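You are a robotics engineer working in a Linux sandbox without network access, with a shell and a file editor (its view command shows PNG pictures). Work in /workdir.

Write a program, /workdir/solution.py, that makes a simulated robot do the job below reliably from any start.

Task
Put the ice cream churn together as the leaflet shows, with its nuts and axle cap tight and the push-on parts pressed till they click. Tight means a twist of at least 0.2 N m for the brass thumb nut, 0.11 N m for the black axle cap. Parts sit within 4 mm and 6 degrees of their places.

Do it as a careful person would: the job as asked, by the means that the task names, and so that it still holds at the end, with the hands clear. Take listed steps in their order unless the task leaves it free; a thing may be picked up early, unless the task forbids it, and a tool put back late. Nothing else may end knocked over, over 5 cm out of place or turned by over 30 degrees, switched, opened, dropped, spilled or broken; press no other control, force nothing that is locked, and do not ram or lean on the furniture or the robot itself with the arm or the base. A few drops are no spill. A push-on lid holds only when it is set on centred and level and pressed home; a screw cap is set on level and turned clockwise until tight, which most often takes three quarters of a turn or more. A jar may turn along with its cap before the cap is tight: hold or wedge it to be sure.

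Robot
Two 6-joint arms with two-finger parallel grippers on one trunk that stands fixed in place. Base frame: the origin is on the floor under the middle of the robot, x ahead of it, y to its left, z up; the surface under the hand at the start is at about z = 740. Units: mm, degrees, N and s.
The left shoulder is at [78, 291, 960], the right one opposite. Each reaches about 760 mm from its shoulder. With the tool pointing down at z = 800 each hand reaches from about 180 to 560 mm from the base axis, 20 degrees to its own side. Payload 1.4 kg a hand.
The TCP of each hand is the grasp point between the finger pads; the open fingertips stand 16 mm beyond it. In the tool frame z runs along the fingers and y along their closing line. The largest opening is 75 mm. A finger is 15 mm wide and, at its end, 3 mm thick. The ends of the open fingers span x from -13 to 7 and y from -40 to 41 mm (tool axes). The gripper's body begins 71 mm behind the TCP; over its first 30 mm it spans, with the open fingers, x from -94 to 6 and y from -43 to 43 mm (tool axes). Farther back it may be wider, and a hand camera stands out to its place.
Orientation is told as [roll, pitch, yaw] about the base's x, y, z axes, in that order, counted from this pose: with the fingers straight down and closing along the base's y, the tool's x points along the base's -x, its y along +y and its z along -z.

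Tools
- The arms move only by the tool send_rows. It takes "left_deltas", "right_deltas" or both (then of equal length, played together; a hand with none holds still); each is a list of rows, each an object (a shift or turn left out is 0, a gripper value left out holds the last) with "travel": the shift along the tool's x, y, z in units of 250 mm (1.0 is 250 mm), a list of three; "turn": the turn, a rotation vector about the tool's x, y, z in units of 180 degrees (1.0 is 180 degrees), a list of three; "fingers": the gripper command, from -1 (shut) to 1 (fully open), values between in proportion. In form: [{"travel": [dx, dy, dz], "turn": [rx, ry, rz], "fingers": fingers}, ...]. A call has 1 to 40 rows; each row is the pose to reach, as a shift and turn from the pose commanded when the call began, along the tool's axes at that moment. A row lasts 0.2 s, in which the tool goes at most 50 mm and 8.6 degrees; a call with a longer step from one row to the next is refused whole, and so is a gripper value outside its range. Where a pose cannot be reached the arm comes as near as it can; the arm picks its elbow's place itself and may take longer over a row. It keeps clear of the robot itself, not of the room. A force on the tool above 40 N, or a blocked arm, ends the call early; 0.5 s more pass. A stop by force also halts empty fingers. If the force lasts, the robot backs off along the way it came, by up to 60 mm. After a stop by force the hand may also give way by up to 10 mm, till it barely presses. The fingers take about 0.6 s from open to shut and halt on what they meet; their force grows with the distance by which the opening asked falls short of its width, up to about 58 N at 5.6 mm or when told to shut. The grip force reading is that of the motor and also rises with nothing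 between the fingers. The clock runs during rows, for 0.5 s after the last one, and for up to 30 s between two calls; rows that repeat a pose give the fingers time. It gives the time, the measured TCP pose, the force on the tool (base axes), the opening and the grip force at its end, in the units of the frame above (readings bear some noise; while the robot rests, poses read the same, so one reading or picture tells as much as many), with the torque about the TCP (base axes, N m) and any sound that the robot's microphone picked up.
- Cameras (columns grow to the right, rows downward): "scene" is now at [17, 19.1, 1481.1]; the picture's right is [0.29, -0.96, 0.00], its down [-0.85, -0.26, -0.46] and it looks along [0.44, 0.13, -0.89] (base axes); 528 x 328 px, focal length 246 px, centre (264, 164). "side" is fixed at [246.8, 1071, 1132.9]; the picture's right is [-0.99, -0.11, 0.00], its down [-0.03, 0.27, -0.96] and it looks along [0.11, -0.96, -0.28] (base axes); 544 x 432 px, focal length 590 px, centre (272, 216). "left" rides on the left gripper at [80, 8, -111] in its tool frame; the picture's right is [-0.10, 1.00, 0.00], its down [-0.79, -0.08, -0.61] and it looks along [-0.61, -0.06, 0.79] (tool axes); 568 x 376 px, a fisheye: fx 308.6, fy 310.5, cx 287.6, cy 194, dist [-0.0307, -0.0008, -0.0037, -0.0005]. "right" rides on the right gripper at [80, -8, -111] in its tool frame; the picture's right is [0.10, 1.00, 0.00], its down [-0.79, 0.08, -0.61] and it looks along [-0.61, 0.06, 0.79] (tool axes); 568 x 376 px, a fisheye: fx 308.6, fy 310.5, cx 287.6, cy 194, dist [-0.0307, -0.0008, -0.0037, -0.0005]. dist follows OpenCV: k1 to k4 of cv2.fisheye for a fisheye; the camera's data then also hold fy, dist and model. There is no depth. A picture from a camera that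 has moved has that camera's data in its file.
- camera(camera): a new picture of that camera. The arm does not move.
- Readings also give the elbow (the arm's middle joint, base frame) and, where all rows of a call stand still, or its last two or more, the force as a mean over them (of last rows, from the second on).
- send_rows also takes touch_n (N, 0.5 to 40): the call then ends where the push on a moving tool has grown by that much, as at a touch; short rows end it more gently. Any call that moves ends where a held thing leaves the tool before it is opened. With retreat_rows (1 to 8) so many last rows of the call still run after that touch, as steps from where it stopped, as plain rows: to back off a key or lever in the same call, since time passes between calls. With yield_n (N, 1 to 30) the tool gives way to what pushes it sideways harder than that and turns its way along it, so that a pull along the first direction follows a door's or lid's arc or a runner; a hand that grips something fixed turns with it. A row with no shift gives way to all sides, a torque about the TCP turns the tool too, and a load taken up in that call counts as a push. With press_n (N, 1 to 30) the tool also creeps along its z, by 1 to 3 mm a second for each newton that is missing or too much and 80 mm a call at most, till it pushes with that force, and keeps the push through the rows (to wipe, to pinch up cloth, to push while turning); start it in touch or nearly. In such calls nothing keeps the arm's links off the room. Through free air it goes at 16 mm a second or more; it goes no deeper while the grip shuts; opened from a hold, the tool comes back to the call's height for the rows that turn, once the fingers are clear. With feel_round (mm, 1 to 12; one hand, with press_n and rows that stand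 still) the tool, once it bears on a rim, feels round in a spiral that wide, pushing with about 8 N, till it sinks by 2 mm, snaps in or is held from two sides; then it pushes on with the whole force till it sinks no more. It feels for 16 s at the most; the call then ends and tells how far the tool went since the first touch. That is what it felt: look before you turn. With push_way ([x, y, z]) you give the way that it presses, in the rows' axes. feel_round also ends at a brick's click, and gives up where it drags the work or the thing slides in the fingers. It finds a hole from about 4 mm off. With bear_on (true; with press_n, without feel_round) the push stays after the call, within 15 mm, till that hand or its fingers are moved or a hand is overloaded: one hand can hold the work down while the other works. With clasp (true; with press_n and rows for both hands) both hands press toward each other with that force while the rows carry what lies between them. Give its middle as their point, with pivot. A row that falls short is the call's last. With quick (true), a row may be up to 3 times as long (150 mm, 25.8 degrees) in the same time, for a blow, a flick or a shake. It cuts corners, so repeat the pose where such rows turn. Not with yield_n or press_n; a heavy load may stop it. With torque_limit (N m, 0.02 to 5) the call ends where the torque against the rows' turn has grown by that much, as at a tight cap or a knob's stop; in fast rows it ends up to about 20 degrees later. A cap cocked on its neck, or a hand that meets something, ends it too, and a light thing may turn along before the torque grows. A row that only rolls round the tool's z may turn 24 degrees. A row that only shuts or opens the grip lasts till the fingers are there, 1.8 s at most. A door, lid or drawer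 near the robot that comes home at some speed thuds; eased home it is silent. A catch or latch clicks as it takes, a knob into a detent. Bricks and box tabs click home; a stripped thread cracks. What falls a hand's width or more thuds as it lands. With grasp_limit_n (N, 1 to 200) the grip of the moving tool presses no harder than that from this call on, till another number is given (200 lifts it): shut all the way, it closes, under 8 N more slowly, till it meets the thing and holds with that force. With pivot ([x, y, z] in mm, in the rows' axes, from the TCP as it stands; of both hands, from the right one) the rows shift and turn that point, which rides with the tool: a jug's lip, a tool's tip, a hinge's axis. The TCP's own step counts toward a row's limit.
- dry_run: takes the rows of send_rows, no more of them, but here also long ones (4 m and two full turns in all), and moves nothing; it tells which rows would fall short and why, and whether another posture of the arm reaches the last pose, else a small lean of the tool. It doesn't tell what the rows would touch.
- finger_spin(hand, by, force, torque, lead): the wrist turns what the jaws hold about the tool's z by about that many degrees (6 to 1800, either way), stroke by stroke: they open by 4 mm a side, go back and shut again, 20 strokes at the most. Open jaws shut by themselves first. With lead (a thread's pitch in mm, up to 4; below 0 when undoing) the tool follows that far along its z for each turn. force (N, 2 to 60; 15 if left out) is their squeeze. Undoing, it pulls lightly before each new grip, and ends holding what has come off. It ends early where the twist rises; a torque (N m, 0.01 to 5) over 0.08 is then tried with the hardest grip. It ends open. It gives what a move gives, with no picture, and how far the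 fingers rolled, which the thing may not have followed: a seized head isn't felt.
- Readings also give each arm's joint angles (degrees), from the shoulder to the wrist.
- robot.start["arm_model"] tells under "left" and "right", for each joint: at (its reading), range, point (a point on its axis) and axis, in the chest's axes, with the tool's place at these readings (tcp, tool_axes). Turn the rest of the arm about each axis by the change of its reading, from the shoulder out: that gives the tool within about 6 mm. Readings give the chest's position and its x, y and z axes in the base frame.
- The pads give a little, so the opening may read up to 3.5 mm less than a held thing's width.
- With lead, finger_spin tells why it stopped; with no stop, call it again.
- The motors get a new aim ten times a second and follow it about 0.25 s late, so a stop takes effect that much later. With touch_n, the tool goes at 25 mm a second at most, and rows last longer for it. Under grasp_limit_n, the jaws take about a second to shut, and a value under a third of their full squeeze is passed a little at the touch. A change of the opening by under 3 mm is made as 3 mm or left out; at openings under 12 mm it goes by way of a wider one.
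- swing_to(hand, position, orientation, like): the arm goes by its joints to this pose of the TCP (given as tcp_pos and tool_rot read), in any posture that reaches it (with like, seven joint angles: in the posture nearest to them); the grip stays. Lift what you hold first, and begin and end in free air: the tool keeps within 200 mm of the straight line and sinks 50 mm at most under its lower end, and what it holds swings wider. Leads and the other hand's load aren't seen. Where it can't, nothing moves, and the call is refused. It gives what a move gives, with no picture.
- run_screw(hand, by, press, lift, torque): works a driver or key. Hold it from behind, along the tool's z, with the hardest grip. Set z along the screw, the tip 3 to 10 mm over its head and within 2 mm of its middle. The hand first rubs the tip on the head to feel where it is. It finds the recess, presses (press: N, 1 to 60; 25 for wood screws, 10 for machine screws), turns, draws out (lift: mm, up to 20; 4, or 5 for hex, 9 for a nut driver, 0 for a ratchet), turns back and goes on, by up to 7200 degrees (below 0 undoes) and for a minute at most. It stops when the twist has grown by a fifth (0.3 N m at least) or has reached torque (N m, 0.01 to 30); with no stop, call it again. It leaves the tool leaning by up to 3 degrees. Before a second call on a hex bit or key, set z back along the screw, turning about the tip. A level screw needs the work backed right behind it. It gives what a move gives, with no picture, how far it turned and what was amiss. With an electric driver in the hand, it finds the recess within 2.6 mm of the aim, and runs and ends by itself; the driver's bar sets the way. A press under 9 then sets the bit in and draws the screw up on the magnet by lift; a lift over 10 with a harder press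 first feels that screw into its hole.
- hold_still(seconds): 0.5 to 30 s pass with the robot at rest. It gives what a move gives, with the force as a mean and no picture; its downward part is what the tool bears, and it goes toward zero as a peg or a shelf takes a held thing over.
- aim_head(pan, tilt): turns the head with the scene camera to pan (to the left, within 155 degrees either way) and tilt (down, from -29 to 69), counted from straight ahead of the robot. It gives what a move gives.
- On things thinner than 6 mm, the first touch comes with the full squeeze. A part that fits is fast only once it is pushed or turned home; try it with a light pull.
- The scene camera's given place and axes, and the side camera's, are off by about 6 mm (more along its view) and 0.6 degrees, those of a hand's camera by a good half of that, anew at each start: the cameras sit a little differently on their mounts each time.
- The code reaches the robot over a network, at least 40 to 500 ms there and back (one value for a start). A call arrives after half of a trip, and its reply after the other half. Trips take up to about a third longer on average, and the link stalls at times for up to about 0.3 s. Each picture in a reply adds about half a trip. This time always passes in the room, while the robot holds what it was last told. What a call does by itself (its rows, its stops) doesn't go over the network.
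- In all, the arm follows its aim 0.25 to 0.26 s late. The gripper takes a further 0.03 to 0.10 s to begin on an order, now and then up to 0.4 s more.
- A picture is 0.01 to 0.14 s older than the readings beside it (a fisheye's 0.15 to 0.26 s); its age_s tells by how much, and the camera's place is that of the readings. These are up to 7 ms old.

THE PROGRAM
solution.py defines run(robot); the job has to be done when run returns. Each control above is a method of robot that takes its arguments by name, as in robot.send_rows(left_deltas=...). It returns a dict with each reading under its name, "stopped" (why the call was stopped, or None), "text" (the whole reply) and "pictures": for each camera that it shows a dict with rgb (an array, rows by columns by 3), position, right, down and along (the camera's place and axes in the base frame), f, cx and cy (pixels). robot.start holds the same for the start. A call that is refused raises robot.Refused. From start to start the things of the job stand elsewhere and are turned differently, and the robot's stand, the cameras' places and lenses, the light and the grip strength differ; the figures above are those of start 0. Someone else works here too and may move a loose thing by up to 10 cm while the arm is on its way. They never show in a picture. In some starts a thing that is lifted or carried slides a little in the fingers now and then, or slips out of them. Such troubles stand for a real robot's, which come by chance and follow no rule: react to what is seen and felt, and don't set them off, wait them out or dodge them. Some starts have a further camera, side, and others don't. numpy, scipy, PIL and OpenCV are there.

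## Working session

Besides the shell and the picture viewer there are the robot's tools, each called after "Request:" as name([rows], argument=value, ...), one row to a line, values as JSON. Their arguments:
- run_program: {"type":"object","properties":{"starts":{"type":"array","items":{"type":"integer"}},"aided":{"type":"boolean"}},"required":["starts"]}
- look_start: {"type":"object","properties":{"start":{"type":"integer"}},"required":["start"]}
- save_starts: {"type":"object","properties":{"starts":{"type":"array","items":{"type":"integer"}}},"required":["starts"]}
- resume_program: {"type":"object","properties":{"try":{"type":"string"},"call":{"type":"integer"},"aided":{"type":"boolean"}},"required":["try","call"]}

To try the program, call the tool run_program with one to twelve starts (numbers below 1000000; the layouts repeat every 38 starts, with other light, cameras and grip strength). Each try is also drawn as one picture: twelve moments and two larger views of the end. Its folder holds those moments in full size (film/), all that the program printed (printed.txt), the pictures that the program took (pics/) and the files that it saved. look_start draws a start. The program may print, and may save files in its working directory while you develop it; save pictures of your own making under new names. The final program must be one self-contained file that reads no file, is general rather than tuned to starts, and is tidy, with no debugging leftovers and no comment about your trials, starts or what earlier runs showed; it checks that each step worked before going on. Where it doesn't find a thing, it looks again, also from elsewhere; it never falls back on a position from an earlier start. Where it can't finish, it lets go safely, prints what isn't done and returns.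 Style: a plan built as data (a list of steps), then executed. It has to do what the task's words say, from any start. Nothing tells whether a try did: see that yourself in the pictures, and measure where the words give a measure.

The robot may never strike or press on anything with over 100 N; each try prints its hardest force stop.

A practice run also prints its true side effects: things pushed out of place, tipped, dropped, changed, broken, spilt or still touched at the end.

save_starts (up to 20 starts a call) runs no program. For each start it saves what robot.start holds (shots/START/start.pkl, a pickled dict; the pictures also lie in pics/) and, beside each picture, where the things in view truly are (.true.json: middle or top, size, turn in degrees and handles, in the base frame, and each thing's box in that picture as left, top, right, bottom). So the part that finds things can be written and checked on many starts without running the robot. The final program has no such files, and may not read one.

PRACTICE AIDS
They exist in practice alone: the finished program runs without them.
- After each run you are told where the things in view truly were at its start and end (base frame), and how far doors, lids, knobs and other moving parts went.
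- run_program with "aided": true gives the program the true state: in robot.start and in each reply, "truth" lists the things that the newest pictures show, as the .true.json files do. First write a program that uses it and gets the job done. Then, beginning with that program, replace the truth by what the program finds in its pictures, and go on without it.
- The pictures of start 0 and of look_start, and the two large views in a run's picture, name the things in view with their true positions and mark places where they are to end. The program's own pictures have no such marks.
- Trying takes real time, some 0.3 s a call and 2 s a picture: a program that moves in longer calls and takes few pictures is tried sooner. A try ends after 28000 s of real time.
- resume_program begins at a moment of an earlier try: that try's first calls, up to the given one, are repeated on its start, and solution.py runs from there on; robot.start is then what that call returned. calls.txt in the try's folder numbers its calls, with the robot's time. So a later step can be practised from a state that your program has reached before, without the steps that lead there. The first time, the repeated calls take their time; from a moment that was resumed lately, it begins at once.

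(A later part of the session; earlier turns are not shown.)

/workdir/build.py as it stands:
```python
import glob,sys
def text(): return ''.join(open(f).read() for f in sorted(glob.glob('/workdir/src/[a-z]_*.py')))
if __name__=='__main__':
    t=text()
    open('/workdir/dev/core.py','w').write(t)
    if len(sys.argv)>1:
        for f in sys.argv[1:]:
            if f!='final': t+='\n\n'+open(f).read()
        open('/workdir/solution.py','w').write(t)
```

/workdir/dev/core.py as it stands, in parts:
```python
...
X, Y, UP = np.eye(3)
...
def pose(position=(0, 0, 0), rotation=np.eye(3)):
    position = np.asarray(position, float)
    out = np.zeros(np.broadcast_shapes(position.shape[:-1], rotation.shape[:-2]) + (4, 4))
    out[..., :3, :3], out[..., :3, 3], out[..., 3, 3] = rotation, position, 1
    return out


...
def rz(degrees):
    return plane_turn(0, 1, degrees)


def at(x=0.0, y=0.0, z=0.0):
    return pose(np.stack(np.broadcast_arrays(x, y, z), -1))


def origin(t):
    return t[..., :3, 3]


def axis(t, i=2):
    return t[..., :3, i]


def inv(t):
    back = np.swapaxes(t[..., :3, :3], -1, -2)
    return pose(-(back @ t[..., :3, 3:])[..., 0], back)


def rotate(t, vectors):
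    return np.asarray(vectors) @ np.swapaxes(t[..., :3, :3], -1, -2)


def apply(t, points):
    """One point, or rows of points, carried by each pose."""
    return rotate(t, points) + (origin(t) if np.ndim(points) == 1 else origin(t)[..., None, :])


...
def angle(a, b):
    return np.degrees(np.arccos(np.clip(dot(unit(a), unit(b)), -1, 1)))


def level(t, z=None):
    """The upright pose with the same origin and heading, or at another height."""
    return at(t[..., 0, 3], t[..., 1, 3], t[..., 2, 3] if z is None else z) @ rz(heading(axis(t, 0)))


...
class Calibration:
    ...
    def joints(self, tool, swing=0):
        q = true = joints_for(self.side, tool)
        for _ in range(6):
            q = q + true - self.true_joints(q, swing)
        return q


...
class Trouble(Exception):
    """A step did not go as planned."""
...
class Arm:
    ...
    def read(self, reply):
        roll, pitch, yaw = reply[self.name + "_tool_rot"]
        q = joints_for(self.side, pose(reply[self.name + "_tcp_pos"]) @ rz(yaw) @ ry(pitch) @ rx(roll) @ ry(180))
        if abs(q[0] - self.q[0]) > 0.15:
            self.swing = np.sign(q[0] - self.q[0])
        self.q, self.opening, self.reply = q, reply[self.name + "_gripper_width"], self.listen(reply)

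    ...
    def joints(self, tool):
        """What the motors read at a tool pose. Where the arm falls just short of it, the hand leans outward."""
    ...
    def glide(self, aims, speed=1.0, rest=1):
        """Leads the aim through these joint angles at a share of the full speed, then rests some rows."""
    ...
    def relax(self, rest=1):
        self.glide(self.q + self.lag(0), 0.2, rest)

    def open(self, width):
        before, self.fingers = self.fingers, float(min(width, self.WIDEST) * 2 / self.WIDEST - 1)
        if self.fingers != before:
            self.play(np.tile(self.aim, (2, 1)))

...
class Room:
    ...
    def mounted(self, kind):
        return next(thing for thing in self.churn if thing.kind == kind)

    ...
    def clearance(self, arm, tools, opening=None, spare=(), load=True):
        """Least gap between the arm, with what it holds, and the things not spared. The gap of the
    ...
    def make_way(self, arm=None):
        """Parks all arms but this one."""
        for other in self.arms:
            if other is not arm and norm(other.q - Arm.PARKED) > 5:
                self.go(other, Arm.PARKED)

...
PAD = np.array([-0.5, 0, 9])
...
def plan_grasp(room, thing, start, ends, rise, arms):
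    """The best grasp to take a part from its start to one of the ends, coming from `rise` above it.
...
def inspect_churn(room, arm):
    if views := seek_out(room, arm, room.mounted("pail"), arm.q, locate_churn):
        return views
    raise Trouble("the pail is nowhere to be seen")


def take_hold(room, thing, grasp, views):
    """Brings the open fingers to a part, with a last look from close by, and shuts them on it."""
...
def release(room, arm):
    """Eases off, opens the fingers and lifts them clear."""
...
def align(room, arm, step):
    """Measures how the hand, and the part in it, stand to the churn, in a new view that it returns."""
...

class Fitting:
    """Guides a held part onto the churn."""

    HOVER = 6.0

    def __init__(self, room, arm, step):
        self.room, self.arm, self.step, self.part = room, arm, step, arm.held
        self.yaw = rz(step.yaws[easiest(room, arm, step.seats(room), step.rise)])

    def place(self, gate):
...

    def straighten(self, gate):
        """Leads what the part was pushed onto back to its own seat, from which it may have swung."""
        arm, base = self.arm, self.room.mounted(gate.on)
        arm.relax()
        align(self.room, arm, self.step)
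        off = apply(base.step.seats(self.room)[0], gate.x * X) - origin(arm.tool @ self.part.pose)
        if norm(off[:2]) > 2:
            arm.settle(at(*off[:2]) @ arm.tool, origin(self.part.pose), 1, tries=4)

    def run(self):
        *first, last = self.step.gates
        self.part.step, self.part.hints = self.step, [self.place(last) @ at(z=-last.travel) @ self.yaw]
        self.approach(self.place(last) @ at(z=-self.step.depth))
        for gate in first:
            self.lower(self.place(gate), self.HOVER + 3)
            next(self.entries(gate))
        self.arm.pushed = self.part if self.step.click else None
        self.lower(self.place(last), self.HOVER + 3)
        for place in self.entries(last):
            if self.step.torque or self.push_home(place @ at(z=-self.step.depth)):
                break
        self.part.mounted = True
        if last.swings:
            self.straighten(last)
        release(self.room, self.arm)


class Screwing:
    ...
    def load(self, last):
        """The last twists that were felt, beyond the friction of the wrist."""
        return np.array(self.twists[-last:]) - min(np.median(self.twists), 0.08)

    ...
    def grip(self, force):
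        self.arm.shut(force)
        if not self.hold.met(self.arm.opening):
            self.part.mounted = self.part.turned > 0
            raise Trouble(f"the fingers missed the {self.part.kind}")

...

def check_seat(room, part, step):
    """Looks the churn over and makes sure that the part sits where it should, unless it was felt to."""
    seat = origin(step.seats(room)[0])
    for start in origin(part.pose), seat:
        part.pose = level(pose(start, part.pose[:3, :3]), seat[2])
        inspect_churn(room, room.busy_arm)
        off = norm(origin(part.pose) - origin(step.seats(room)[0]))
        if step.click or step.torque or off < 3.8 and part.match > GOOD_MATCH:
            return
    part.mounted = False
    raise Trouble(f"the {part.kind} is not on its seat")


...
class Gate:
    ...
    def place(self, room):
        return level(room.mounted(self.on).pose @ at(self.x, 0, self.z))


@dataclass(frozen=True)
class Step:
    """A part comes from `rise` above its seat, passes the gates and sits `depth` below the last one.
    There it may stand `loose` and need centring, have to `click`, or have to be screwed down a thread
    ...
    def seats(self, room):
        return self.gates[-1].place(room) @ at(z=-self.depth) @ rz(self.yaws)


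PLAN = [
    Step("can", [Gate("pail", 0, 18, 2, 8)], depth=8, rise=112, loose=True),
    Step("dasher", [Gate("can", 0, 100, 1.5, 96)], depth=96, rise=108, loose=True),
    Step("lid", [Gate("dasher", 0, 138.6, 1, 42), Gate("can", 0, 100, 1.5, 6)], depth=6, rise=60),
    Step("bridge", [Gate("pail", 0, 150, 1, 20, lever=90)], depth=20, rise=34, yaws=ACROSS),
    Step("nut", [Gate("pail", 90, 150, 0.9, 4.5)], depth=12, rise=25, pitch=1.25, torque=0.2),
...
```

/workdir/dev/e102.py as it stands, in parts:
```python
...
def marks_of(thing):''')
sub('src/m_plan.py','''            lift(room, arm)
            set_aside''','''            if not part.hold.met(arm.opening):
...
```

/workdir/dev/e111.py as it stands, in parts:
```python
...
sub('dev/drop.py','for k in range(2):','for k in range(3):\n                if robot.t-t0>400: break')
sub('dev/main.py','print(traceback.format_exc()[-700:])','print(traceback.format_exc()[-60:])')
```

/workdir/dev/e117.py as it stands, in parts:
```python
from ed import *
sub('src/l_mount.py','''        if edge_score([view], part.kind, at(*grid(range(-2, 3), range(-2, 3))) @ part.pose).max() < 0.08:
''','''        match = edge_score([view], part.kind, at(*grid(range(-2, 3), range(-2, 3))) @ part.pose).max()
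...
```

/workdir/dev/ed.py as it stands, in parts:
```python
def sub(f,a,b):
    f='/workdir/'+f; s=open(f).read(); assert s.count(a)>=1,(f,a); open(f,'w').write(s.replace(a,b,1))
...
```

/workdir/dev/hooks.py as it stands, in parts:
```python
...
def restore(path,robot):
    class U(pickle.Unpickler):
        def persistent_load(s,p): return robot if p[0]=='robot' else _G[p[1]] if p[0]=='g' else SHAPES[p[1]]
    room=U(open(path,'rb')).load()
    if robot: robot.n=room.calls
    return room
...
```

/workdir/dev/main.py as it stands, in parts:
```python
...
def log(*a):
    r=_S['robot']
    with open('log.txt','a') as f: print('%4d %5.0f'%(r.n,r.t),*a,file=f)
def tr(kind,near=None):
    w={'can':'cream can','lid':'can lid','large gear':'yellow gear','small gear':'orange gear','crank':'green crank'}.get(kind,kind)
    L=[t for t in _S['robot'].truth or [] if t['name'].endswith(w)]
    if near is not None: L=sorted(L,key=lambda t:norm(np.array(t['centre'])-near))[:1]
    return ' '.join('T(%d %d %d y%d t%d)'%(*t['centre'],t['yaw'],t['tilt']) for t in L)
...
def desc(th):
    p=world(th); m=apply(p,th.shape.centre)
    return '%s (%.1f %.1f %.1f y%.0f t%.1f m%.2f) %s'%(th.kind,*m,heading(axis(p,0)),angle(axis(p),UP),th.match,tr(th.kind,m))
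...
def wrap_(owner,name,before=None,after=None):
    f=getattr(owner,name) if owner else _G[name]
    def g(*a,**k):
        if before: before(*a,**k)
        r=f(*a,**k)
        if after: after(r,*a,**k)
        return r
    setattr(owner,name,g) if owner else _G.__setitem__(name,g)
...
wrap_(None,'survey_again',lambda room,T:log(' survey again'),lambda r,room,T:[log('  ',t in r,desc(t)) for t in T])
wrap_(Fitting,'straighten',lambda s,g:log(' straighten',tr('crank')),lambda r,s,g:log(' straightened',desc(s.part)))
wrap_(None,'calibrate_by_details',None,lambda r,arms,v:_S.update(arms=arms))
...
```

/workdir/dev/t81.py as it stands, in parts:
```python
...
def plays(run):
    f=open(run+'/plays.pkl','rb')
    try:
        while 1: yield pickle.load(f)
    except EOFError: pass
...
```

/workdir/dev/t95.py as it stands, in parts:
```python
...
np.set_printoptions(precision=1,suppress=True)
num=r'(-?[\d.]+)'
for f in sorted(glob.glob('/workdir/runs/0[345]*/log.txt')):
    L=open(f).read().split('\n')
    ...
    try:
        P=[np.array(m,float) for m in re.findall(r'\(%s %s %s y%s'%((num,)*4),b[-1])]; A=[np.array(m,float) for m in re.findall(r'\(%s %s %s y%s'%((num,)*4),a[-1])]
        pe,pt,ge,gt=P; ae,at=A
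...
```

```bash
cd /workdir/dev && cat > t96.py <<'EOF'
from core import *
import pickle,re,sys
np.set_printoptions(precision=1,suppress=True,linewidth=200)
for run in sys.argv[1:]:
    d='/workdir/runs/'+run.replace('_','_start')
    L=open(d+'/log.txt').read().split('\n')
    a=int([l for l in L if ' straighten ' in l][-1].split()[0]); 
    b=[l for l in L if ' churn ' in l and ' grip (' in l][-1]
    num=r'(-?[\d.]+)'; pe,pt,ge,gt=[np.array(m,float) for m in re.findall(r'\(%s %s %s y%s'%((num,)*4),b)]
    F=at(*pe[:3])@rz(pe[3])
    if apply(inv(F),ge[:3])[0]<0: F=F@rz(180)
    F=F@at(36,-60,113)
    print(run,'end true',apply(inv(F),gt[:3]-pt[:3]+pe[:3]))
    f=open(d+'/plays.pkl','rb')
    try:
        while 1:
            e=pickle.load(f)
            if a<=e['n']<=a+9: print(' ',e['n'],e['by'][1:3],apply(inv(F)@e['tool'],PAD),'aim-q',e['aim']-e['q'],'y',rotate(inv(F)@e['tool'],Y))
    except EOFError: pass
EOF
cd .. && python3 build.py && cmp solution.py src_old6/final_054.py; cd dev; python3 t96.py 052_225 052_234 052_228 037_70 036_61
```

```text
052_225 end true [ 2.8 -0.8 -1. ]
  980 ['bear', 'g'] [19.6  1.4 -4.4] aim-q [ -0.1   4.7   3.1   3.4 -10.    0.1] y [-0.7  0.7  0. ]
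  981 ['relax', 'straighten'] [20.  -0.7  0.4] aim-q [ 0.1  0.1  0.   0.3 -0.7  0.1] y [-0.7  0.7  0. ]
  983 ['lead', 'move'] [10.3 -1.8 -0.3] aim-q [-1.  -1.   1.  -0.7  0.7 -0.9] y [-0.7  0.7  0. ]
  984 ['lead', 'move'] [ 5.2 -2.6 -0.5] aim-q [-0.8 -0.2  0.6 -0.3  1.  -0.5] y [-0.7  0.7  0. ]
  985 ['lead', 'move'] [ 2.8 -2.9 -0.3] aim-q [-0.7 -0.4  0.4 -0.2  1.2 -0.4] y [-0.7  0.7  0. ]
  986 ['lead', 'move'] [ 3.  -2.7 -0.3] aim-q [-0.2 -0.2 -0.   0.1  1.3 -0.1] y [-0.7  0.7  0. ]
  987 ['relax', 'release'] [ 3.3 -2.8 -0.4] aim-q [-0.2 -0.2  0.  -0.   0.5 -0.2] y [-0.7  0.7  0. ]
  988 ['release', 'g'] [ 3.  -2.7 -0.2] aim-q [-0.3 -0.2 -0.   0.   0.3 -0.3] y [-0.7  0.7  0. ]
  989 ['lead', 'rise'] [ 0.2 -3.8 48.6] aim-q [-0.3 -1.2 -0.2 -0.  -0.3 -0.2] y [-0.7  0.7  0. ]
052_234 end true [ 0.9 -1.4 -1. ]
  1027 ['bear', 'g'] [-16.    1.4  -5.5] aim-q [-0.2  4.7  2.5  1.6 12.4 -0.2] y [ 1.  -0.2 -0. ]
  1028 ['relax', 'straighten'] [-15.4   1.7   0.6] aim-q [ 0.   0.3 -0.2  0.3  0.7  0.2] y [ 1.  -0.2  0. ]
  1030 ['lead', 'move'] [-5.5  1.3 -0.1] aim-q [ 0.2  1.3 -1.4 -1.6 -0.4  1.7] y [ 1.  -0.2 -0. ]
  1031 ['lead', 'move'] [-0.1  0.1  0. ] aim-q [ 0.   0.7 -0.3 -1.5 -0.8  1.2] y [ 1.  -0.2 -0. ]
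  1032 ['lead', 'move'] [ 1.6 -0.4  1.1] aim-q [-0.  -0.7 -0.  -0.6 -1.2  0.6] y [ 1.  -0.2 -0. ]
  1033 ['lead', 'move'] [ 3.3 -1.2  0. ] aim-q [ 0.1  0.4  0.2 -0.3 -1.  -0.1] y [ 1.  -0.2  0. ]
  1034 ['relax', 'release'] [ 2.8 -1.4  0.4] aim-q [-0.   0.  -0.4 -0.1 -0.3  0.1] y [ 1.  -0.2  0. ]
  1035 ['release', 'g'] [ 2.8 -1.3  0.5] aim-q [-0.   0.  -0.4 -0.1 -0.3  0.1] y [ 1.  -0.2  0. ]
  1036 ['lead', 'rise'] [ 2.4 -1.8 50.2] aim-q [-0.2 -0.3 -1.6  1.2 -0.7 -0.5] y [ 1.  -0.2  0. ]
052_228 end true [ 3.  1. -1.]
  974 ['bear', 'g'] [ 5.  -0.7 -1.2] aim-q [ -0.3   3.8   2.8   1.  -11.   -0. ] y [ 0.4 -0.9 -0. ]
  975 ['relax', 'straighten'] [ 6.9 -0.2  3.2] aim-q [-0.2  0.1  0.5 -0.3 -0.9 -0.4] y [ 0.4 -0.9 -0. ]
  977 ['lead', 'move'] [ 0.8 -0.8  3.7] aim-q [ 0.1 -0.5  0.5  1.   0.   0.4] y [ 0.4 -0.9 -0. ]
  978 ['lead', 'move'] [ 1.1 -0.4  3.2] aim-q [-0.1  0.8  0.2  0.8 -0.7  0.3] y [ 0.4 -0.9 -0. ]
  979 ['lead', 'move'] [ 1.6 -0.4  3.5] aim-q [-0.1  0.1  0.3  0.9 -1.   0.1] y [ 0.4 -0.9 -0. ]
  980 ['lead', 'move'] [ 0.7 -1.   3.3] aim-q [ 0.2  0.1 -0.   1.4 -0.1  0.2] y [ 0.4 -0.9 -0. ]
  981 ['relax', 'release'] [ 1.2 -1.1  3.2] aim-q [-0.1  0.   0.2  0.3 -0.  -0.3] y [ 0.4 -0.9 -0. ]
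  982 ['release', 'g'] [ 1.4 -1.1  3.4] aim-q [-0.   0.   0.3  0.3 -0.  -0.2] y [ 0.4 -0.9 -0. ]
  983 ['lead', 'rise'] [-0.3  0.7 52.1] aim-q [-0.3 -0.8 -0.5  0.2  0.3 -0.4] y [ 0.4 -0.9 -0. ]
037_70 end true [ 6.1 -0.5 -1. ]
  984 ['bear', 'g'] [ 7.1 -1.4 -1.1] aim-q [ 0.1  5.2  3.1  1.8 12.3 -0.3] y [ 0.8 -0.6  0. ]
  985 ['relax', 'straighten'] [8.2 0.9 4.4] aim-q [ 0.2  0.2 -0.1  0.1  1.2  0.2] y [ 0.8 -0.6  0. ]
  987 ['lead', 'move'] [ 6.1 -0.8  5.5] aim-q [ 0.1 -1.1  1.3 -0.3  0.8  0.3] y [ 0.8 -0.6  0. ]
  988 ['lead', 'move'] [ 5.5 -0.5  4.9] aim-q [ 0.1  0.   0.6  1.4  0.4 -0.2] y [ 0.8 -0.6  0. ]
  989 ['lead', 'move'] [ 5.3 -0.8  4.8] aim-q [ 0.   0.6 -0.5  0.8 -0.1  0.1] y [ 0.8 -0.6  0. ]
  990 ['lead', 'move'] [ 5.  -0.6  5. ] aim-q [ 0.   0.  -0.4  1.7 -0.7 -0.1] y [ 0.8 -0.6  0. ]
  991 ['relax', 'release'] [ 5.2 -0.6  4.9] aim-q [-0.  -0.3  0.2  0.1 -0.   0.1] y [ 0.8 -0.6  0. ]
  992 ['release', 'g'] [ 5.2 -0.7  5. ] aim-q [-0.  -0.3  0.3  0.  -0.   0.1] y [ 0.8 -0.6  0. ]
  993 ['lead', 'rise'] [ 2.8 -1.  53.8] aim-q [-0.1  0.7 -0.9  0.3 -0.4  0. ] y [ 0.8 -0.6  0. ]
036_61 end true [ 7.7 -1.7 -1. ]
  1007 ['bear', 'g'] [12.7 -3.8 -1.5] aim-q [ 0.1  3.4  2.2  0.1 -8.4 -0.7] y [0.8 0.6 0. ]
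  1008 ['relax', 'straighten'] [11.3 -2.3  1.5] aim-q [ 0.3  0.1 -0.1  0.6 -0.5  0. ] y [0.8 0.6 0. ]
  1010 ['lead', 'move'] [ 5.9 -1.5  1.9] aim-q [-0.4  1.  -0.9 -1.1  0.1 -1.5] y [0.8 0.6 0. ]
  1011 ['lead', 'move'] [ 3.4 -1.6  1.6] aim-q [-0.4  0.6 -0.3 -1.8  0.  -1.7] y [0.8 0.6 0. ]
  1012 ['lead', 'move'] [ 2.7 -1.9  2. ] aim-q [ 0.  -0.2  0.  -1.4  1.1 -1.6] y [0.8 0.6 0. ]
  1013 ['lead', 'move'] [ 2.3 -2.3  2.1] aim-q [ 0.  -0.2  0.  -1.5  1.3 -1.7] y [0.8 0.6 0. ]
  1014 ['relax', 'release'] [ 2.5 -2.2  2.2] aim-q [ 0.  -0.  -0.2 -0.   0.3 -0.2] y [0.8 0.6 0. ]
  1015 ['release', 'g'] [ 2.6 -1.6  2.1] aim-q [ 0.1 -0.1 -0.  -0.3  0.3 -0.3] y [0.8 0.6 0. ]
  1016 ['lead', 'rise'] [ 1.1  1.2 51.2] aim-q [-0.  -0.7 -1.2  1.1  0.7  0.3] y [0.8 0.6 0.1]
```

```bash
cd /workdir && cat src/h_room.py | sed -n 1,175p; sed -n 45,73p src/k_handle.py; sed -n 136,173p src/k_handle.py
```

```text
# ---------------------------------------------------------------- keeping clear, and looking

class Room:
    """The arms and everything known to stand around them.

    For each of the `spots` on the table, `bare` tells how far the bare table reaches around it. `board` is
    the pose of the blue board, and `workplace` is where the pail was last found to stand well.
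    """

    def __init__(self, robot):
        self.arms = []
        self.arms += [Arm(robot, name, self.arms) for name in SIDES]
        self.things, self.rng = [], np.random.default_rng(0)
        self.spots = self.bare = self.board = None
        self.workplace = np.zeros(3)

    @property
    def churn(self):
        return [thing for thing in self.things if thing.mounted and not thing.holder]

    @property
    def busy_arm(self):
        return max(self.arms, key=lambda arm: norm(arm.q - Arm.PARKED))

    def mounted(self, kind):
        return next(thing for thing in self.churn if thing.kind == kind)

    def shift_churn(self, shift):
        for thing in self.churn:
            thing.pose = shift @ thing.pose

    def others(self, *things):
        return [other for other in self.things if other not in things and not other.holder]

    def chart(self, views):
        chart = Chart(views, (150, -650), (880, 750))
        self.spots, self.bare, self.board = chart.spots, bare_table(chart), find_board(chart)
        return chart

    def bare_around(self, points):
        return sample(self.bare, (points[..., :2] - self.spots[0, 0, :2]) / Chart.CELL)

    def board_around(self, points):
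        """How far the blue board reaches around each point; negative beside it."""
        return ([120, 150] - abs(apply(inv(self.board), points)[..., :2])).min(-1)

    def clearance(self, arm, tools, opening=None, spare=(), load=True):
        """Least gap between the arm, with what it holds, and the things not spared. The gap of the
        upper parts counts less, since they are less surely placed."""
        frames = links(arm.side, np.nan_to_num(joints_for(arm.side, tools)))
        balls = hand_balls(arm.opening if opening is None else opening)
        if arm.held and load:
            hull = arm.held.shape.hull
            hull = apply(arm.held.pose, hull[::len(hull) // 70 + 1])
            balls = np.r_[balls, np.c_[hull, np.zeros(len(hull))]]
        forearm = np.linspace(origin(frames[2]), origin(frames[3]), 6, axis=-2)
        points = np.concatenate([apply(tools, balls[:, :3]), forearm], -2)
        radii = np.r_[balls[:, 3] + 4 * (balls[:, 2] < -50), [50] * 6]
        body = [norm(np.maximum(points[..., ::2] - [155, 880], 0)) - 18, norm(points[..., :2]) - 45,
                norm(points[..., :2] - arm.base * [1, -1]) - 70, norm(points - [*arm.base, 960]) - 65,
                points[..., 1] - WALL]
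        gaps = np.min(body, 0) - radii
        gaps = np.minimum(gaps, points[..., 2] - np.where((radii < 3) & ("table" in spare), TABLE, BOARD + radii))
        for thing in self.things:
            if thing not in spare and not thing.holder:
                near = norm(points - thing.middle) < thing.shape.radius + radii + 25
                if near.any():
                    to_thing = thing.distance(points[near]) - np.broadcast_to(radii, near.shape)[near]
                    gaps[near] = np.minimum(gaps[near], to_thing)
        return gaps.min(-1)

    def gap_at(self, arm, q):
        return self.clearance(arm, arm.calibration.tool(q))

    def passable(self, arm, a, b, gaps):
        """Whether the way between two postures keeps clear; near its ends their own gaps will do."""
        length = norm((b - a) * [8, 8, 6, 4, 3, 2])
        gone = np.linspace(0, length, int(length / 12) + 3)
        need = [np.interp(far, (0, 50, 160), (min(gap - 0.5, 6), np.clip(gap - 0.5, 2, 8), 15))
                for gap, far in zip(gaps, (gone, gone[::-1]))]
        return (self.gap_at(arm, np.linspace(a, b, len(gone))) >= np.minimum(*need)).all()

    def route(self, arm, goal):
        if joint_margin(goal) < -3:
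            raise Trouble("a pose is out of reach")
        ends = np.array([arm.q, goal])
        gaps = self.gap_at(arm, ends)
        if self.passable(arm, *ends, gaps):
            return [goal]
        for size in (3, 6, 10, 15, 22, 30):
            stops = []
            for end, gap in zip(ends, gaps):
                near = end + size * self.rng.normal([0, -1, 0, 0, 0, 0], [0.5, 0.5, 0.8, 1, 0.3, 0.3], (16, 6))
                tool = links(arm.side, end)[-1]
                near = np.r_[joints_for(arm.side, np.array([at(z=5 * size) @ tool, tool @ at(z=-5 * size)])), near]
                near = near[joint_margin(near) > 1]
                near = near[self.gap_at(arm, near) > 20][:5]
                stops.append([q for q in near if self.passable(arm, end, q, (gap, 20))])
            for a, b in sorted(itertools.product(*stops), key=lambda pair: norm(pair[0] - pair[1])):
                if self.passable(arm, a, b, (20, 20)):
                    return [a, b, goal]
        raise Trouble("no clear way was found")

    def go(self, arm, goal, rest=1):
        """Moves to a posture along a clear way."""
        way, arm.drift = self.route(arm, goal), np.eye(4)
        arm.move(way, 0.7 if arm.held else 1, rest)

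    def make_way(self, arm=None):
        """Parks all arms but this one."""
        for other in self.arms:
            if other is not arm and norm(other.q - Arm.PARKED) > 5:
                self.go(other, Arm.PARKED)

    def rise(self, arm):
        """Lifts the hand straight up, till it is clear or can go no higher."""
        tools = at(z=np.arange(10, 150, 10)) @ arm.tool
        way = arm.joints(tools)
        if count := (np.minimum.accumulate(joint_margin(way)) > 0).sum():
            arm.lead(way[:1 + np.minimum(self.clearance(arm, tools[:count]), 25).argmax()], 0.2)

    def viewpoints(self, arm, marks, distance, count, like):
        """Clear postures, not far from `like`, that show the marks from different sides."""
        n, middle, mount = 3000, marks.mean(0), arm.calibration.mount
        out = heading(middle - [60, 300 * arm.side, 0])
        lean = rz(out) @ ry(-self.rng.uniform(-10, 45, n)) @ rx(self.rng.normal(0, 12, n))
        facing = lean @ rz(self.rng.uniform(-115, 115, n)) @ ry(180) @ pose(rotation=mount[:3, :3])
        ray = unit(np.c_[self.rng.normal(0, 0.15, n), self.rng.uniform(-0.45, 0.05, n), np.ones(n)])
        cameras = pose(middle) @ facing @ pose(-ray * distance * self.rng.uniform(0.9, 1.35, (n, 1)))
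        q = arm.calibration.rough_joints(cameras @ inv(mount))
        ways = unit(origin(cameras) - middle)
        keep = np.flatnonzero((joint_margin(q) > 3) & (ways[:, 2] > 0.4))[:400]
        keep = keep[self.gap_at(arm, q[keep]) > 20]
        if not len(keep):
            raise Trouble("there is no place to look from")
        q, cameras, ways = q[keep], cameras[keep], ways[keep]
        p = apply(inv(cameras), marks).reshape(-1, 3)
        lens = View(arm, arm.lens)
        seen = sample(lens.clear, lens.project(p)) > 0
        for thing in self.things:
            if thing.holder is arm:
                seen &= ~thing.shape.hides(apply(inv(thing.pose) @ mount, p), origin(inv(thing.pose) @ mount))
            elif not thing.holder and thing.kind != "cover":
                eyes = np.repeat(origin(inv(thing.pose) @ cameras), len(marks), 0)
                seen &= ~thing.shape.hides(np.tile(apply(inv(thing.pose), marks), (len(q), 1)), eyes)
        merit = 3 * seen.reshape(len(q), -1).mean(1) - norm(q - like) / 120 - norm(origin(cameras) - middle) / distance
        chosen = []
        for _ in range(count):
            chosen.append(merit.argmax())
            merit = merit - 1.2 * np.exp(-(angle(ways, ways[chosen[-1]]) / 28) ** 2)
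        return q[chosen[::-1]]

    def look_at(self, arm, marks, distance, count, like):
        views = []
        for q in self.viewpoints(arm, marks, distance, count, like):
            self.go(arm, q, rest=3)
            views.append(arm.look())
        return views
def seek_out(room, arm, thing, like, locate):
    """Finds a thing near where it was last seen and returns close views of it, or None.
    Where it has gone, looks again from farther off."""
    extra = 0
    room.make_way(arm)
    arm.open(Arm.WIDEST)
    for _ in range(5):
        middle = thing.middle
        views = room.look_at(arm, marks_of(thing), 150 + thing.shape.radius + extra, 3, like)
        if not locate(room, thing, views, thing.shape.radius + 70 + extra):
            if extra > 150:
                break
            extra += 100
        elif extra or norm(thing.middle - middle) > 25:
            extra = 0
        else:
            return views
    return None


def inspect(room, arm, thing, like):
    if views := seek_out(room, arm, thing, like, locate_part):
        if thing.kind in TWO_FACED and (thing.misses or thing.pose[2, 2] < 0.7):
            check_way_up(views, thing)
        thing.expect_at_rest(1)
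        adjust(views, [thing], (2, 1.5, 1.5), room.things)
    return views



def lift(room, arm):
    """Lifts the held part, but lets go again if something hangs on to it. A nut or cap that hangs on to
    the churn has caught on its thread."""
    thing, low = arm.held, arm.q
    room.rise(arm)
    if arm.reply[arm.name + "_contact_force"][2] < (-10 if thing.kind in WEIGHTS else -4.7):
        arm.lead(low, 0.1)
        release(room, arm)
        thing.mounted = thing.kind in ("nut", "cap") and thing.middle[2] > room.mounted("pail").middle[2]
        raise Trouble(f"something came along with the {thing.kind}")


def pick(room, thing, grasp, views):
    arm = grasp.arm
    take_hold(room, thing, grasp, views)
    off = (apply(inv(arm.tool) @ thing.pose @ grasp.tool, PAD) - PAD) * [1, 0, 1]
    arm.held, thing.holder, thing.hold, thing.farther = thing, arm, grasp.hold, 0
    if origin(thing.pose)[2] < BOARD + 30:
        thing.home = thing.pose
    thing.pose = pose(off) @ inv(grasp.tool)
    thing.expect(thing.pose, IN_HAND, grasp.tool @ pose(PAD))
    thing.farther = np.clip(fit_in_hand(room, thing, arm.look())[0], -3.5, 3.5)
    thing.pose = pose(-thing.farther * thing.ray) @ thing.pose
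    thing.expect(thing.pose, IN_HAND, thing.frame)
    lift(room, arm)


def follow(room, thing, view):
    """Measures a held part again, since it may have slid in the fingers. A small shift that shows
    only in its size is not to be trusted."""
    if not thing.hold.met(view.opening):
        raise Trouble(f"the {thing.kind} has slipped")
    along, across = fit_in_hand(room, thing, view)
    if across < 1.2 and abs(along) < 3.5:
        thing.pose = pose(-along * thing.ray) @ thing.pose
```

```bash
cd /workdir && grep -n "def expect" -A8 src/*.py | cut -c1-170; grep -n "^def respin" -A18 src/*.py | cut -c1-170; grep -n "^SEATED\|^SPINNING\|^PERIODS\|^FIXED" -A1 src/*.py
```

```text
src/e_fit.py:84:    def expect(self, place, spread, frame=np.eye(4)):
src/e_fit.py-85-        """Tells the fits where it should be, and how far it may stray in a frame that is fixed to it."""
src/e_fit.py-86-        self.expected, self.spread, self.frame = place, np.array(spread, float), frame
src/e_fit.py-87-
src/e_fit.py:88:    def expect_at_rest(self, spread):
src/e_fit.py-89-        """Expects it flat on the table or on a board, if it nearly is."""
src/e_fit.py-90-        up = self.pose[2, :3]
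src/e_fit.py-91-        flat = np.sign(up[2]) * UP if abs(up[2]) > 0.7 else unit(up * [1, 1, 0])
src/e_fit.py-92-        place = self.pose @ pose(self.shape.centre, turn(np.degrees(np.cross(flat, up)))) @ pose(-self.shape.centre)
src/e_fit.py-93-        foot = apply(place, self.shape.hull)[:, 2].min() if flat[2] < 1 else place[2, 3]
src/e_fit.py-94-        drop = min(TABLE - foot, BOARD - foot, key=abs)
src/e_fit.py-95-        if angle(up, flat) * self.shape.radius < 100 and abs(drop) < 6:
src/e_fit.py-96-            self.expect(at(z=drop) @ place, (8, 8, spread, spread, spread, 30), pose(rotation=place[:3, :3].T))
src/f_find.py:101:def respin(views, things, others, span):
src/f_find.py-102-    """Turns things about the first one's axis, within a span, till their edges lie best on those in the views."""
src/f_find.py-103-    pivot = origin(things[0].pose)
src/f_find.py-104-    spins = pose(pivot) @ rz(wrap(np.arange(0, span), span)) @ pose(-pivot)
src/f_find.py-105-    hits = sum(agreement(view, inv(view.camera) @ spins @ thing.pose, *thing.visible(view, others))[0]
src/f_find.py-106-               for view, thing in itertools.product(views, things))
src/f_find.py-107-    for thing in things:
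src/f_find.py-108-        thing.pose = spins[hits.argmax()] @ thing.pose
src/f_find.py-109-
src/f_find.py-110-
src/f_find.py-111-def lock_on(view, things, others):
src/f_find.py-112-    """Finds where a view was truly taken, from things whose places are known. Returns how well they match."""
src/f_find.py-113-    start, found, view.scatter = view.nudge, [], 3 * View.SCATTER
src/f_find.py-114-    for thing in things:
src/f_find.py-115-        thing.expect(thing.pose, FIXED)
src/f_find.py-116-    for move in likely_moves(view, things, others, 2 * view.scatter):
src/f_find.py-117-        view.place(start - untwist(move))
src/f_find.py-118-        adjust([view], things, (3, 2, 1.5), others)
src/f_find.py-119-        found.append((np.average([t.match for t in things], weights=[t.sightings + 1 for t in things]), view.nudge))
src/e_fit.py:7:SEATED = (2, 2, 0.7, 0.3, 0.3, 2)
src/e_fit.py-8-IN_HAND = (1.5, 0.3, 1.5, 1.5, 3, 2)
src/e_fit.py:9:FIXED = (0.01,) * 6
src/e_fit.py-10-
--
src/f_find.py:17:PERIODS = {"pail": 180, "can": 1, "dasher": 90, "lid": 1, "bridge": 360, "large gear": 360 / 23, "crank": 360,
src/f_find.py-18-           "nut": 1, "small gear": 360 / 13, "grip": 1, "cap": 1, "cover": 360}
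src/f_find.py:19:SPINNING = ("dasher", "small gear", "large gear", "crank")
src/f_find.py-20-UPRIGHT, LYING = rx([0, 90])
```

```bash
cd /workdir/dev && cat > e118.py <<'EOF'
from ed import *
f='src/l_mount.py'
s=open('../'+f).read()
a=s.index('    def straighten(self, gate):'); b=s.index('    def run(self):\n        *first, last')
s=s[:a]+s[b:]
open('../'+f,'w').write(s)
sub(f,'''            self.straighten(last)
''','''            self.arm.relax()
            align(self.room, self.arm, self.step)
            swing_back(self.arm, origin(self.part.pose), last.home(self.room))
''')
sub(f,'''class Fitting:
''','''def swing_back(arm, foot, home):
    """Leads the crank home by its grip, whose foot is at this point of the tool frame. It goes step by step,
    since the wrist gives before the gears do."""
    for _ in range(14):
        aside = apply(inv(home) @ arm.tool, foot)[1]
        if abs(aside) < 0.8:
            break
        nearer = pose(-np.clip(0.7 * aside, -4, 4) * axis(home, 1)) @ arm.tool
        arm.glide(arm.aim + arm.joints(nearer) - arm.joints(arm.tool), 0.05)


class Fitting:
''')
s=open('../'+f).read()
s+='''

def check_crank(room, grip, gate):
    """Makes sure that the crank points the way the leaflet shows; takes it by its grip again where it doesn't."""
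    def aside():
        return abs(origin(inv(gate.home(room)) @ grip.pose)[1])

    if aside() > 2 and (grasp := plan_grasp(room, grip, grip.pose, grip.pose[None], 20, room.arms)).arm:
        arm = grasp.arm
        room.make_way(arm)
        take_hold(room, grip, grasp, [])
        foot = origin(inv(arm.tool) @ grip.pose) * [1, 0, 1]
        swing_back(arm, foot, gate.home(room))
        grip.pose = pose(apply(arm.tool, foot))
        release(room, arm)
        inspect_churn(room, arm)
    if aside() > 2.5:
        raise Trouble("the crank stands askew")
'''
open('../'+f,'w').write(s)
f='src/m_plan.py'
sub(f,'''        return level(room.mounted(self.on).pose @ at(self.x, 0, self.z))
''','''        return level(room.mounted(self.on).pose @ at(self.x, 0, self.z))

    def home(self, room):
        """Its place in the leaflet, from which it may have swung."""
        return room.mounted(self.on).step.seats(room)[0] @ at(self.x, 0, self.z)
''')
sub(f,'''    check_seat(room, part, step)
''','''    check_seat(room, part, step)
    if step.gates[-1].swings:
        check_crank(room, part, step.gates[-1])
''')
sub('dev/main.py',"""wrap_(Fitting,'straighten',lambda s,g:log(' straighten',tr('crank')),lambda r,s,g:log(' straightened',desc(s.part)))""",
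"""def _sw(arm,foot,home): log(' swing',apply(inv(home)@arm.tool,foot).round(1),tr('grip'),tr('crank'),tr('pail'))
wrap_(None,'swing_back',_sw,lambda r,*a:_sw(*a))
def _cc(room,grip,gate): log(' crank check',origin(inv(gate.home(room))@grip.pose).round(1),tr('grip'),tr('crank'),tr('pail'))
wrap_(None,'check_crank',_cc,lambda r,*a:_cc(*a))""")
EOF
python3 e118.py; cd ..; tail -32 src/l_mount.py; awk 'length>120{print FILENAME":"FNR}' src/*.py
python3 build.py; cd dev; cat > t97.py <<'EOF'
import glob,re,sys
exec(open('core.py').read()); exec(open('hooks.py').read()); OFFLINE=1
for d in sorted(glob.glob('/workdir/runs/052_start*')):
    n=[l.split()[0] for l in open(d+'/log.txt') if '== fit grip' in l][-1]
    room=restore(f'{d}/s{n}.pkl',None)
    g=[t for t in room.things if t.kind=='grip'][0]; arm=g.holder; arm.held=None; g.holder=None; g.mounted=True; g.step=PLAN[-1]
    gate=PLAN[-1].gates[-1]
    g.pose=PLAN[-1].seats(room)[0]
    t=time.time(); gr=plan_grasp(room,g,g.pose,g.pose[None],20,room.arms)
    print(d[-3:],origin(inv(gate.home(room))@g.pose).round(1),gr.arm and (gr.arm.name,round(gr.cost,1),gr.hold.point,angle(axis(gr.tool),-UP).round(),room.clearance(gr.arm,g.pose@gr.tool,39,[g]).round(1)),round(time.time()-t,1))
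EOF
python3 t97.py
```

```text
        raise Trouble(f"the {part.kind} does not get tight")


def check_seat(room, part, step):
    """Looks the churn over and makes sure that the part sits where it should, unless it was felt to."""
    seat = origin(step.seats(room)[0])
    for start in origin(part.pose), seat:
        part.pose = level(pose(start, part.pose[:3, :3]), seat[2])
        inspect_churn(room, room.busy_arm)
        off = norm(origin(part.pose) - origin(step.seats(room)[0]))
        if step.click or step.torque or off < 3.8 and part.match > GOOD_MATCH:
            return
    part.mounted = False
    raise Trouble(f"the {part.kind} is not on its seat")


def check_crank(room, grip, gate):
    """Makes sure that the crank points the way the leaflet shows; takes it by its grip again where it doesn't."""
    def aside():
        return abs(origin(inv(gate.home(room)) @ grip.pose)[1])

    if aside() > 2 and (grasp := plan_grasp(room, grip, grip.pose, grip.pose[None], 20, room.arms)).arm:
        arm = grasp.arm
        room.make_way(arm)
        take_hold(room, grip, grasp, [])
        foot = origin(inv(arm.tool) @ grip.pose) * [1, 0, 1]
        swing_back(arm, foot, gate.home(room))
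        grip.pose = pose(apply(arm.tool, foot))
        release(room, arm)
        inspect_churn(room, arm)
    if aside() > 2.5:
        raise Trouble("the crank stands askew")
224 [  0.2 -12.1 -13.8] ('right', 2.8, (0, 0, 20), 20.0, 14.1) 0.2
225 [ -0.1  10.9 -14.5] ('left', 1.8, (0, 0, 20), 10.0, 14.1) 0.2
226 [  0.3  -8.8 -14.2] ('left', 2.3, (0, 0, 20), 15.0, 15.9) 0.2
227 [ -0.1  -8.2 -13.1] ('left', 2.3, (0, 0, 20), 0.0, 14.8) 0.1
228 [ -0.2   9.5 -14. ] ('left', 1.8, (0, 0, 20), 10.0, 15.0) 0.2
229 [ -0.5  11.4 -13. ] ('left', 2.0, (0, 0, 20), 15.0, 14.8) 0.1
230 [  0.6  -0.7 -14.3] ('left', 1.8, (0, 0, 20), 10.0, 15.9) 0.1
231 [ -0.7  12.3 -13.3] ('right', 2.0, (0, 0, 20), 15.0, 14.3) 0.1
232 [ -0.4  -9.3 -13.5] ('left', 1.9, (0, 0, 20), 5.0, 15.9) 0.1
233 [  0.7  -0.5 -14. ] ('left', 2.7, (0, 0, 20), 15.0, 15.9) 0.1
234 [ -0.8 -12.1 -13.5] ('left', 2.1, (0, 0, 20), 15.0, 15.9) 0.2
235 [ -0.2  11.8 -14.2] ('left', 1.8, (0, 0, 20), 10.0, 15.9) 0.2
```

```bash
cd /workdir && python3 build.py dev/hooks.py dev/main.py && sed -i 's/if aside() > 2 and (grasp/if aside() > 2 * bool(grip.misses) and (grasp/' solution.py && grep -n "aside() > 2" solution.py && tail -2 solution.py; df -h /workdir | tail -1
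```

```text
2220:    if aside() > 2 * bool(grip.misses) and (grasp := plan_grasp(room, grip, grip.pose, grip.pose[None], 20, room.arms)).arm:
2229:    if aside() > 2.5:
    log('END cpu %.0f'%time.process_time())
RESUME=None
/dev/vda        252G   22G   60G  27% /
```

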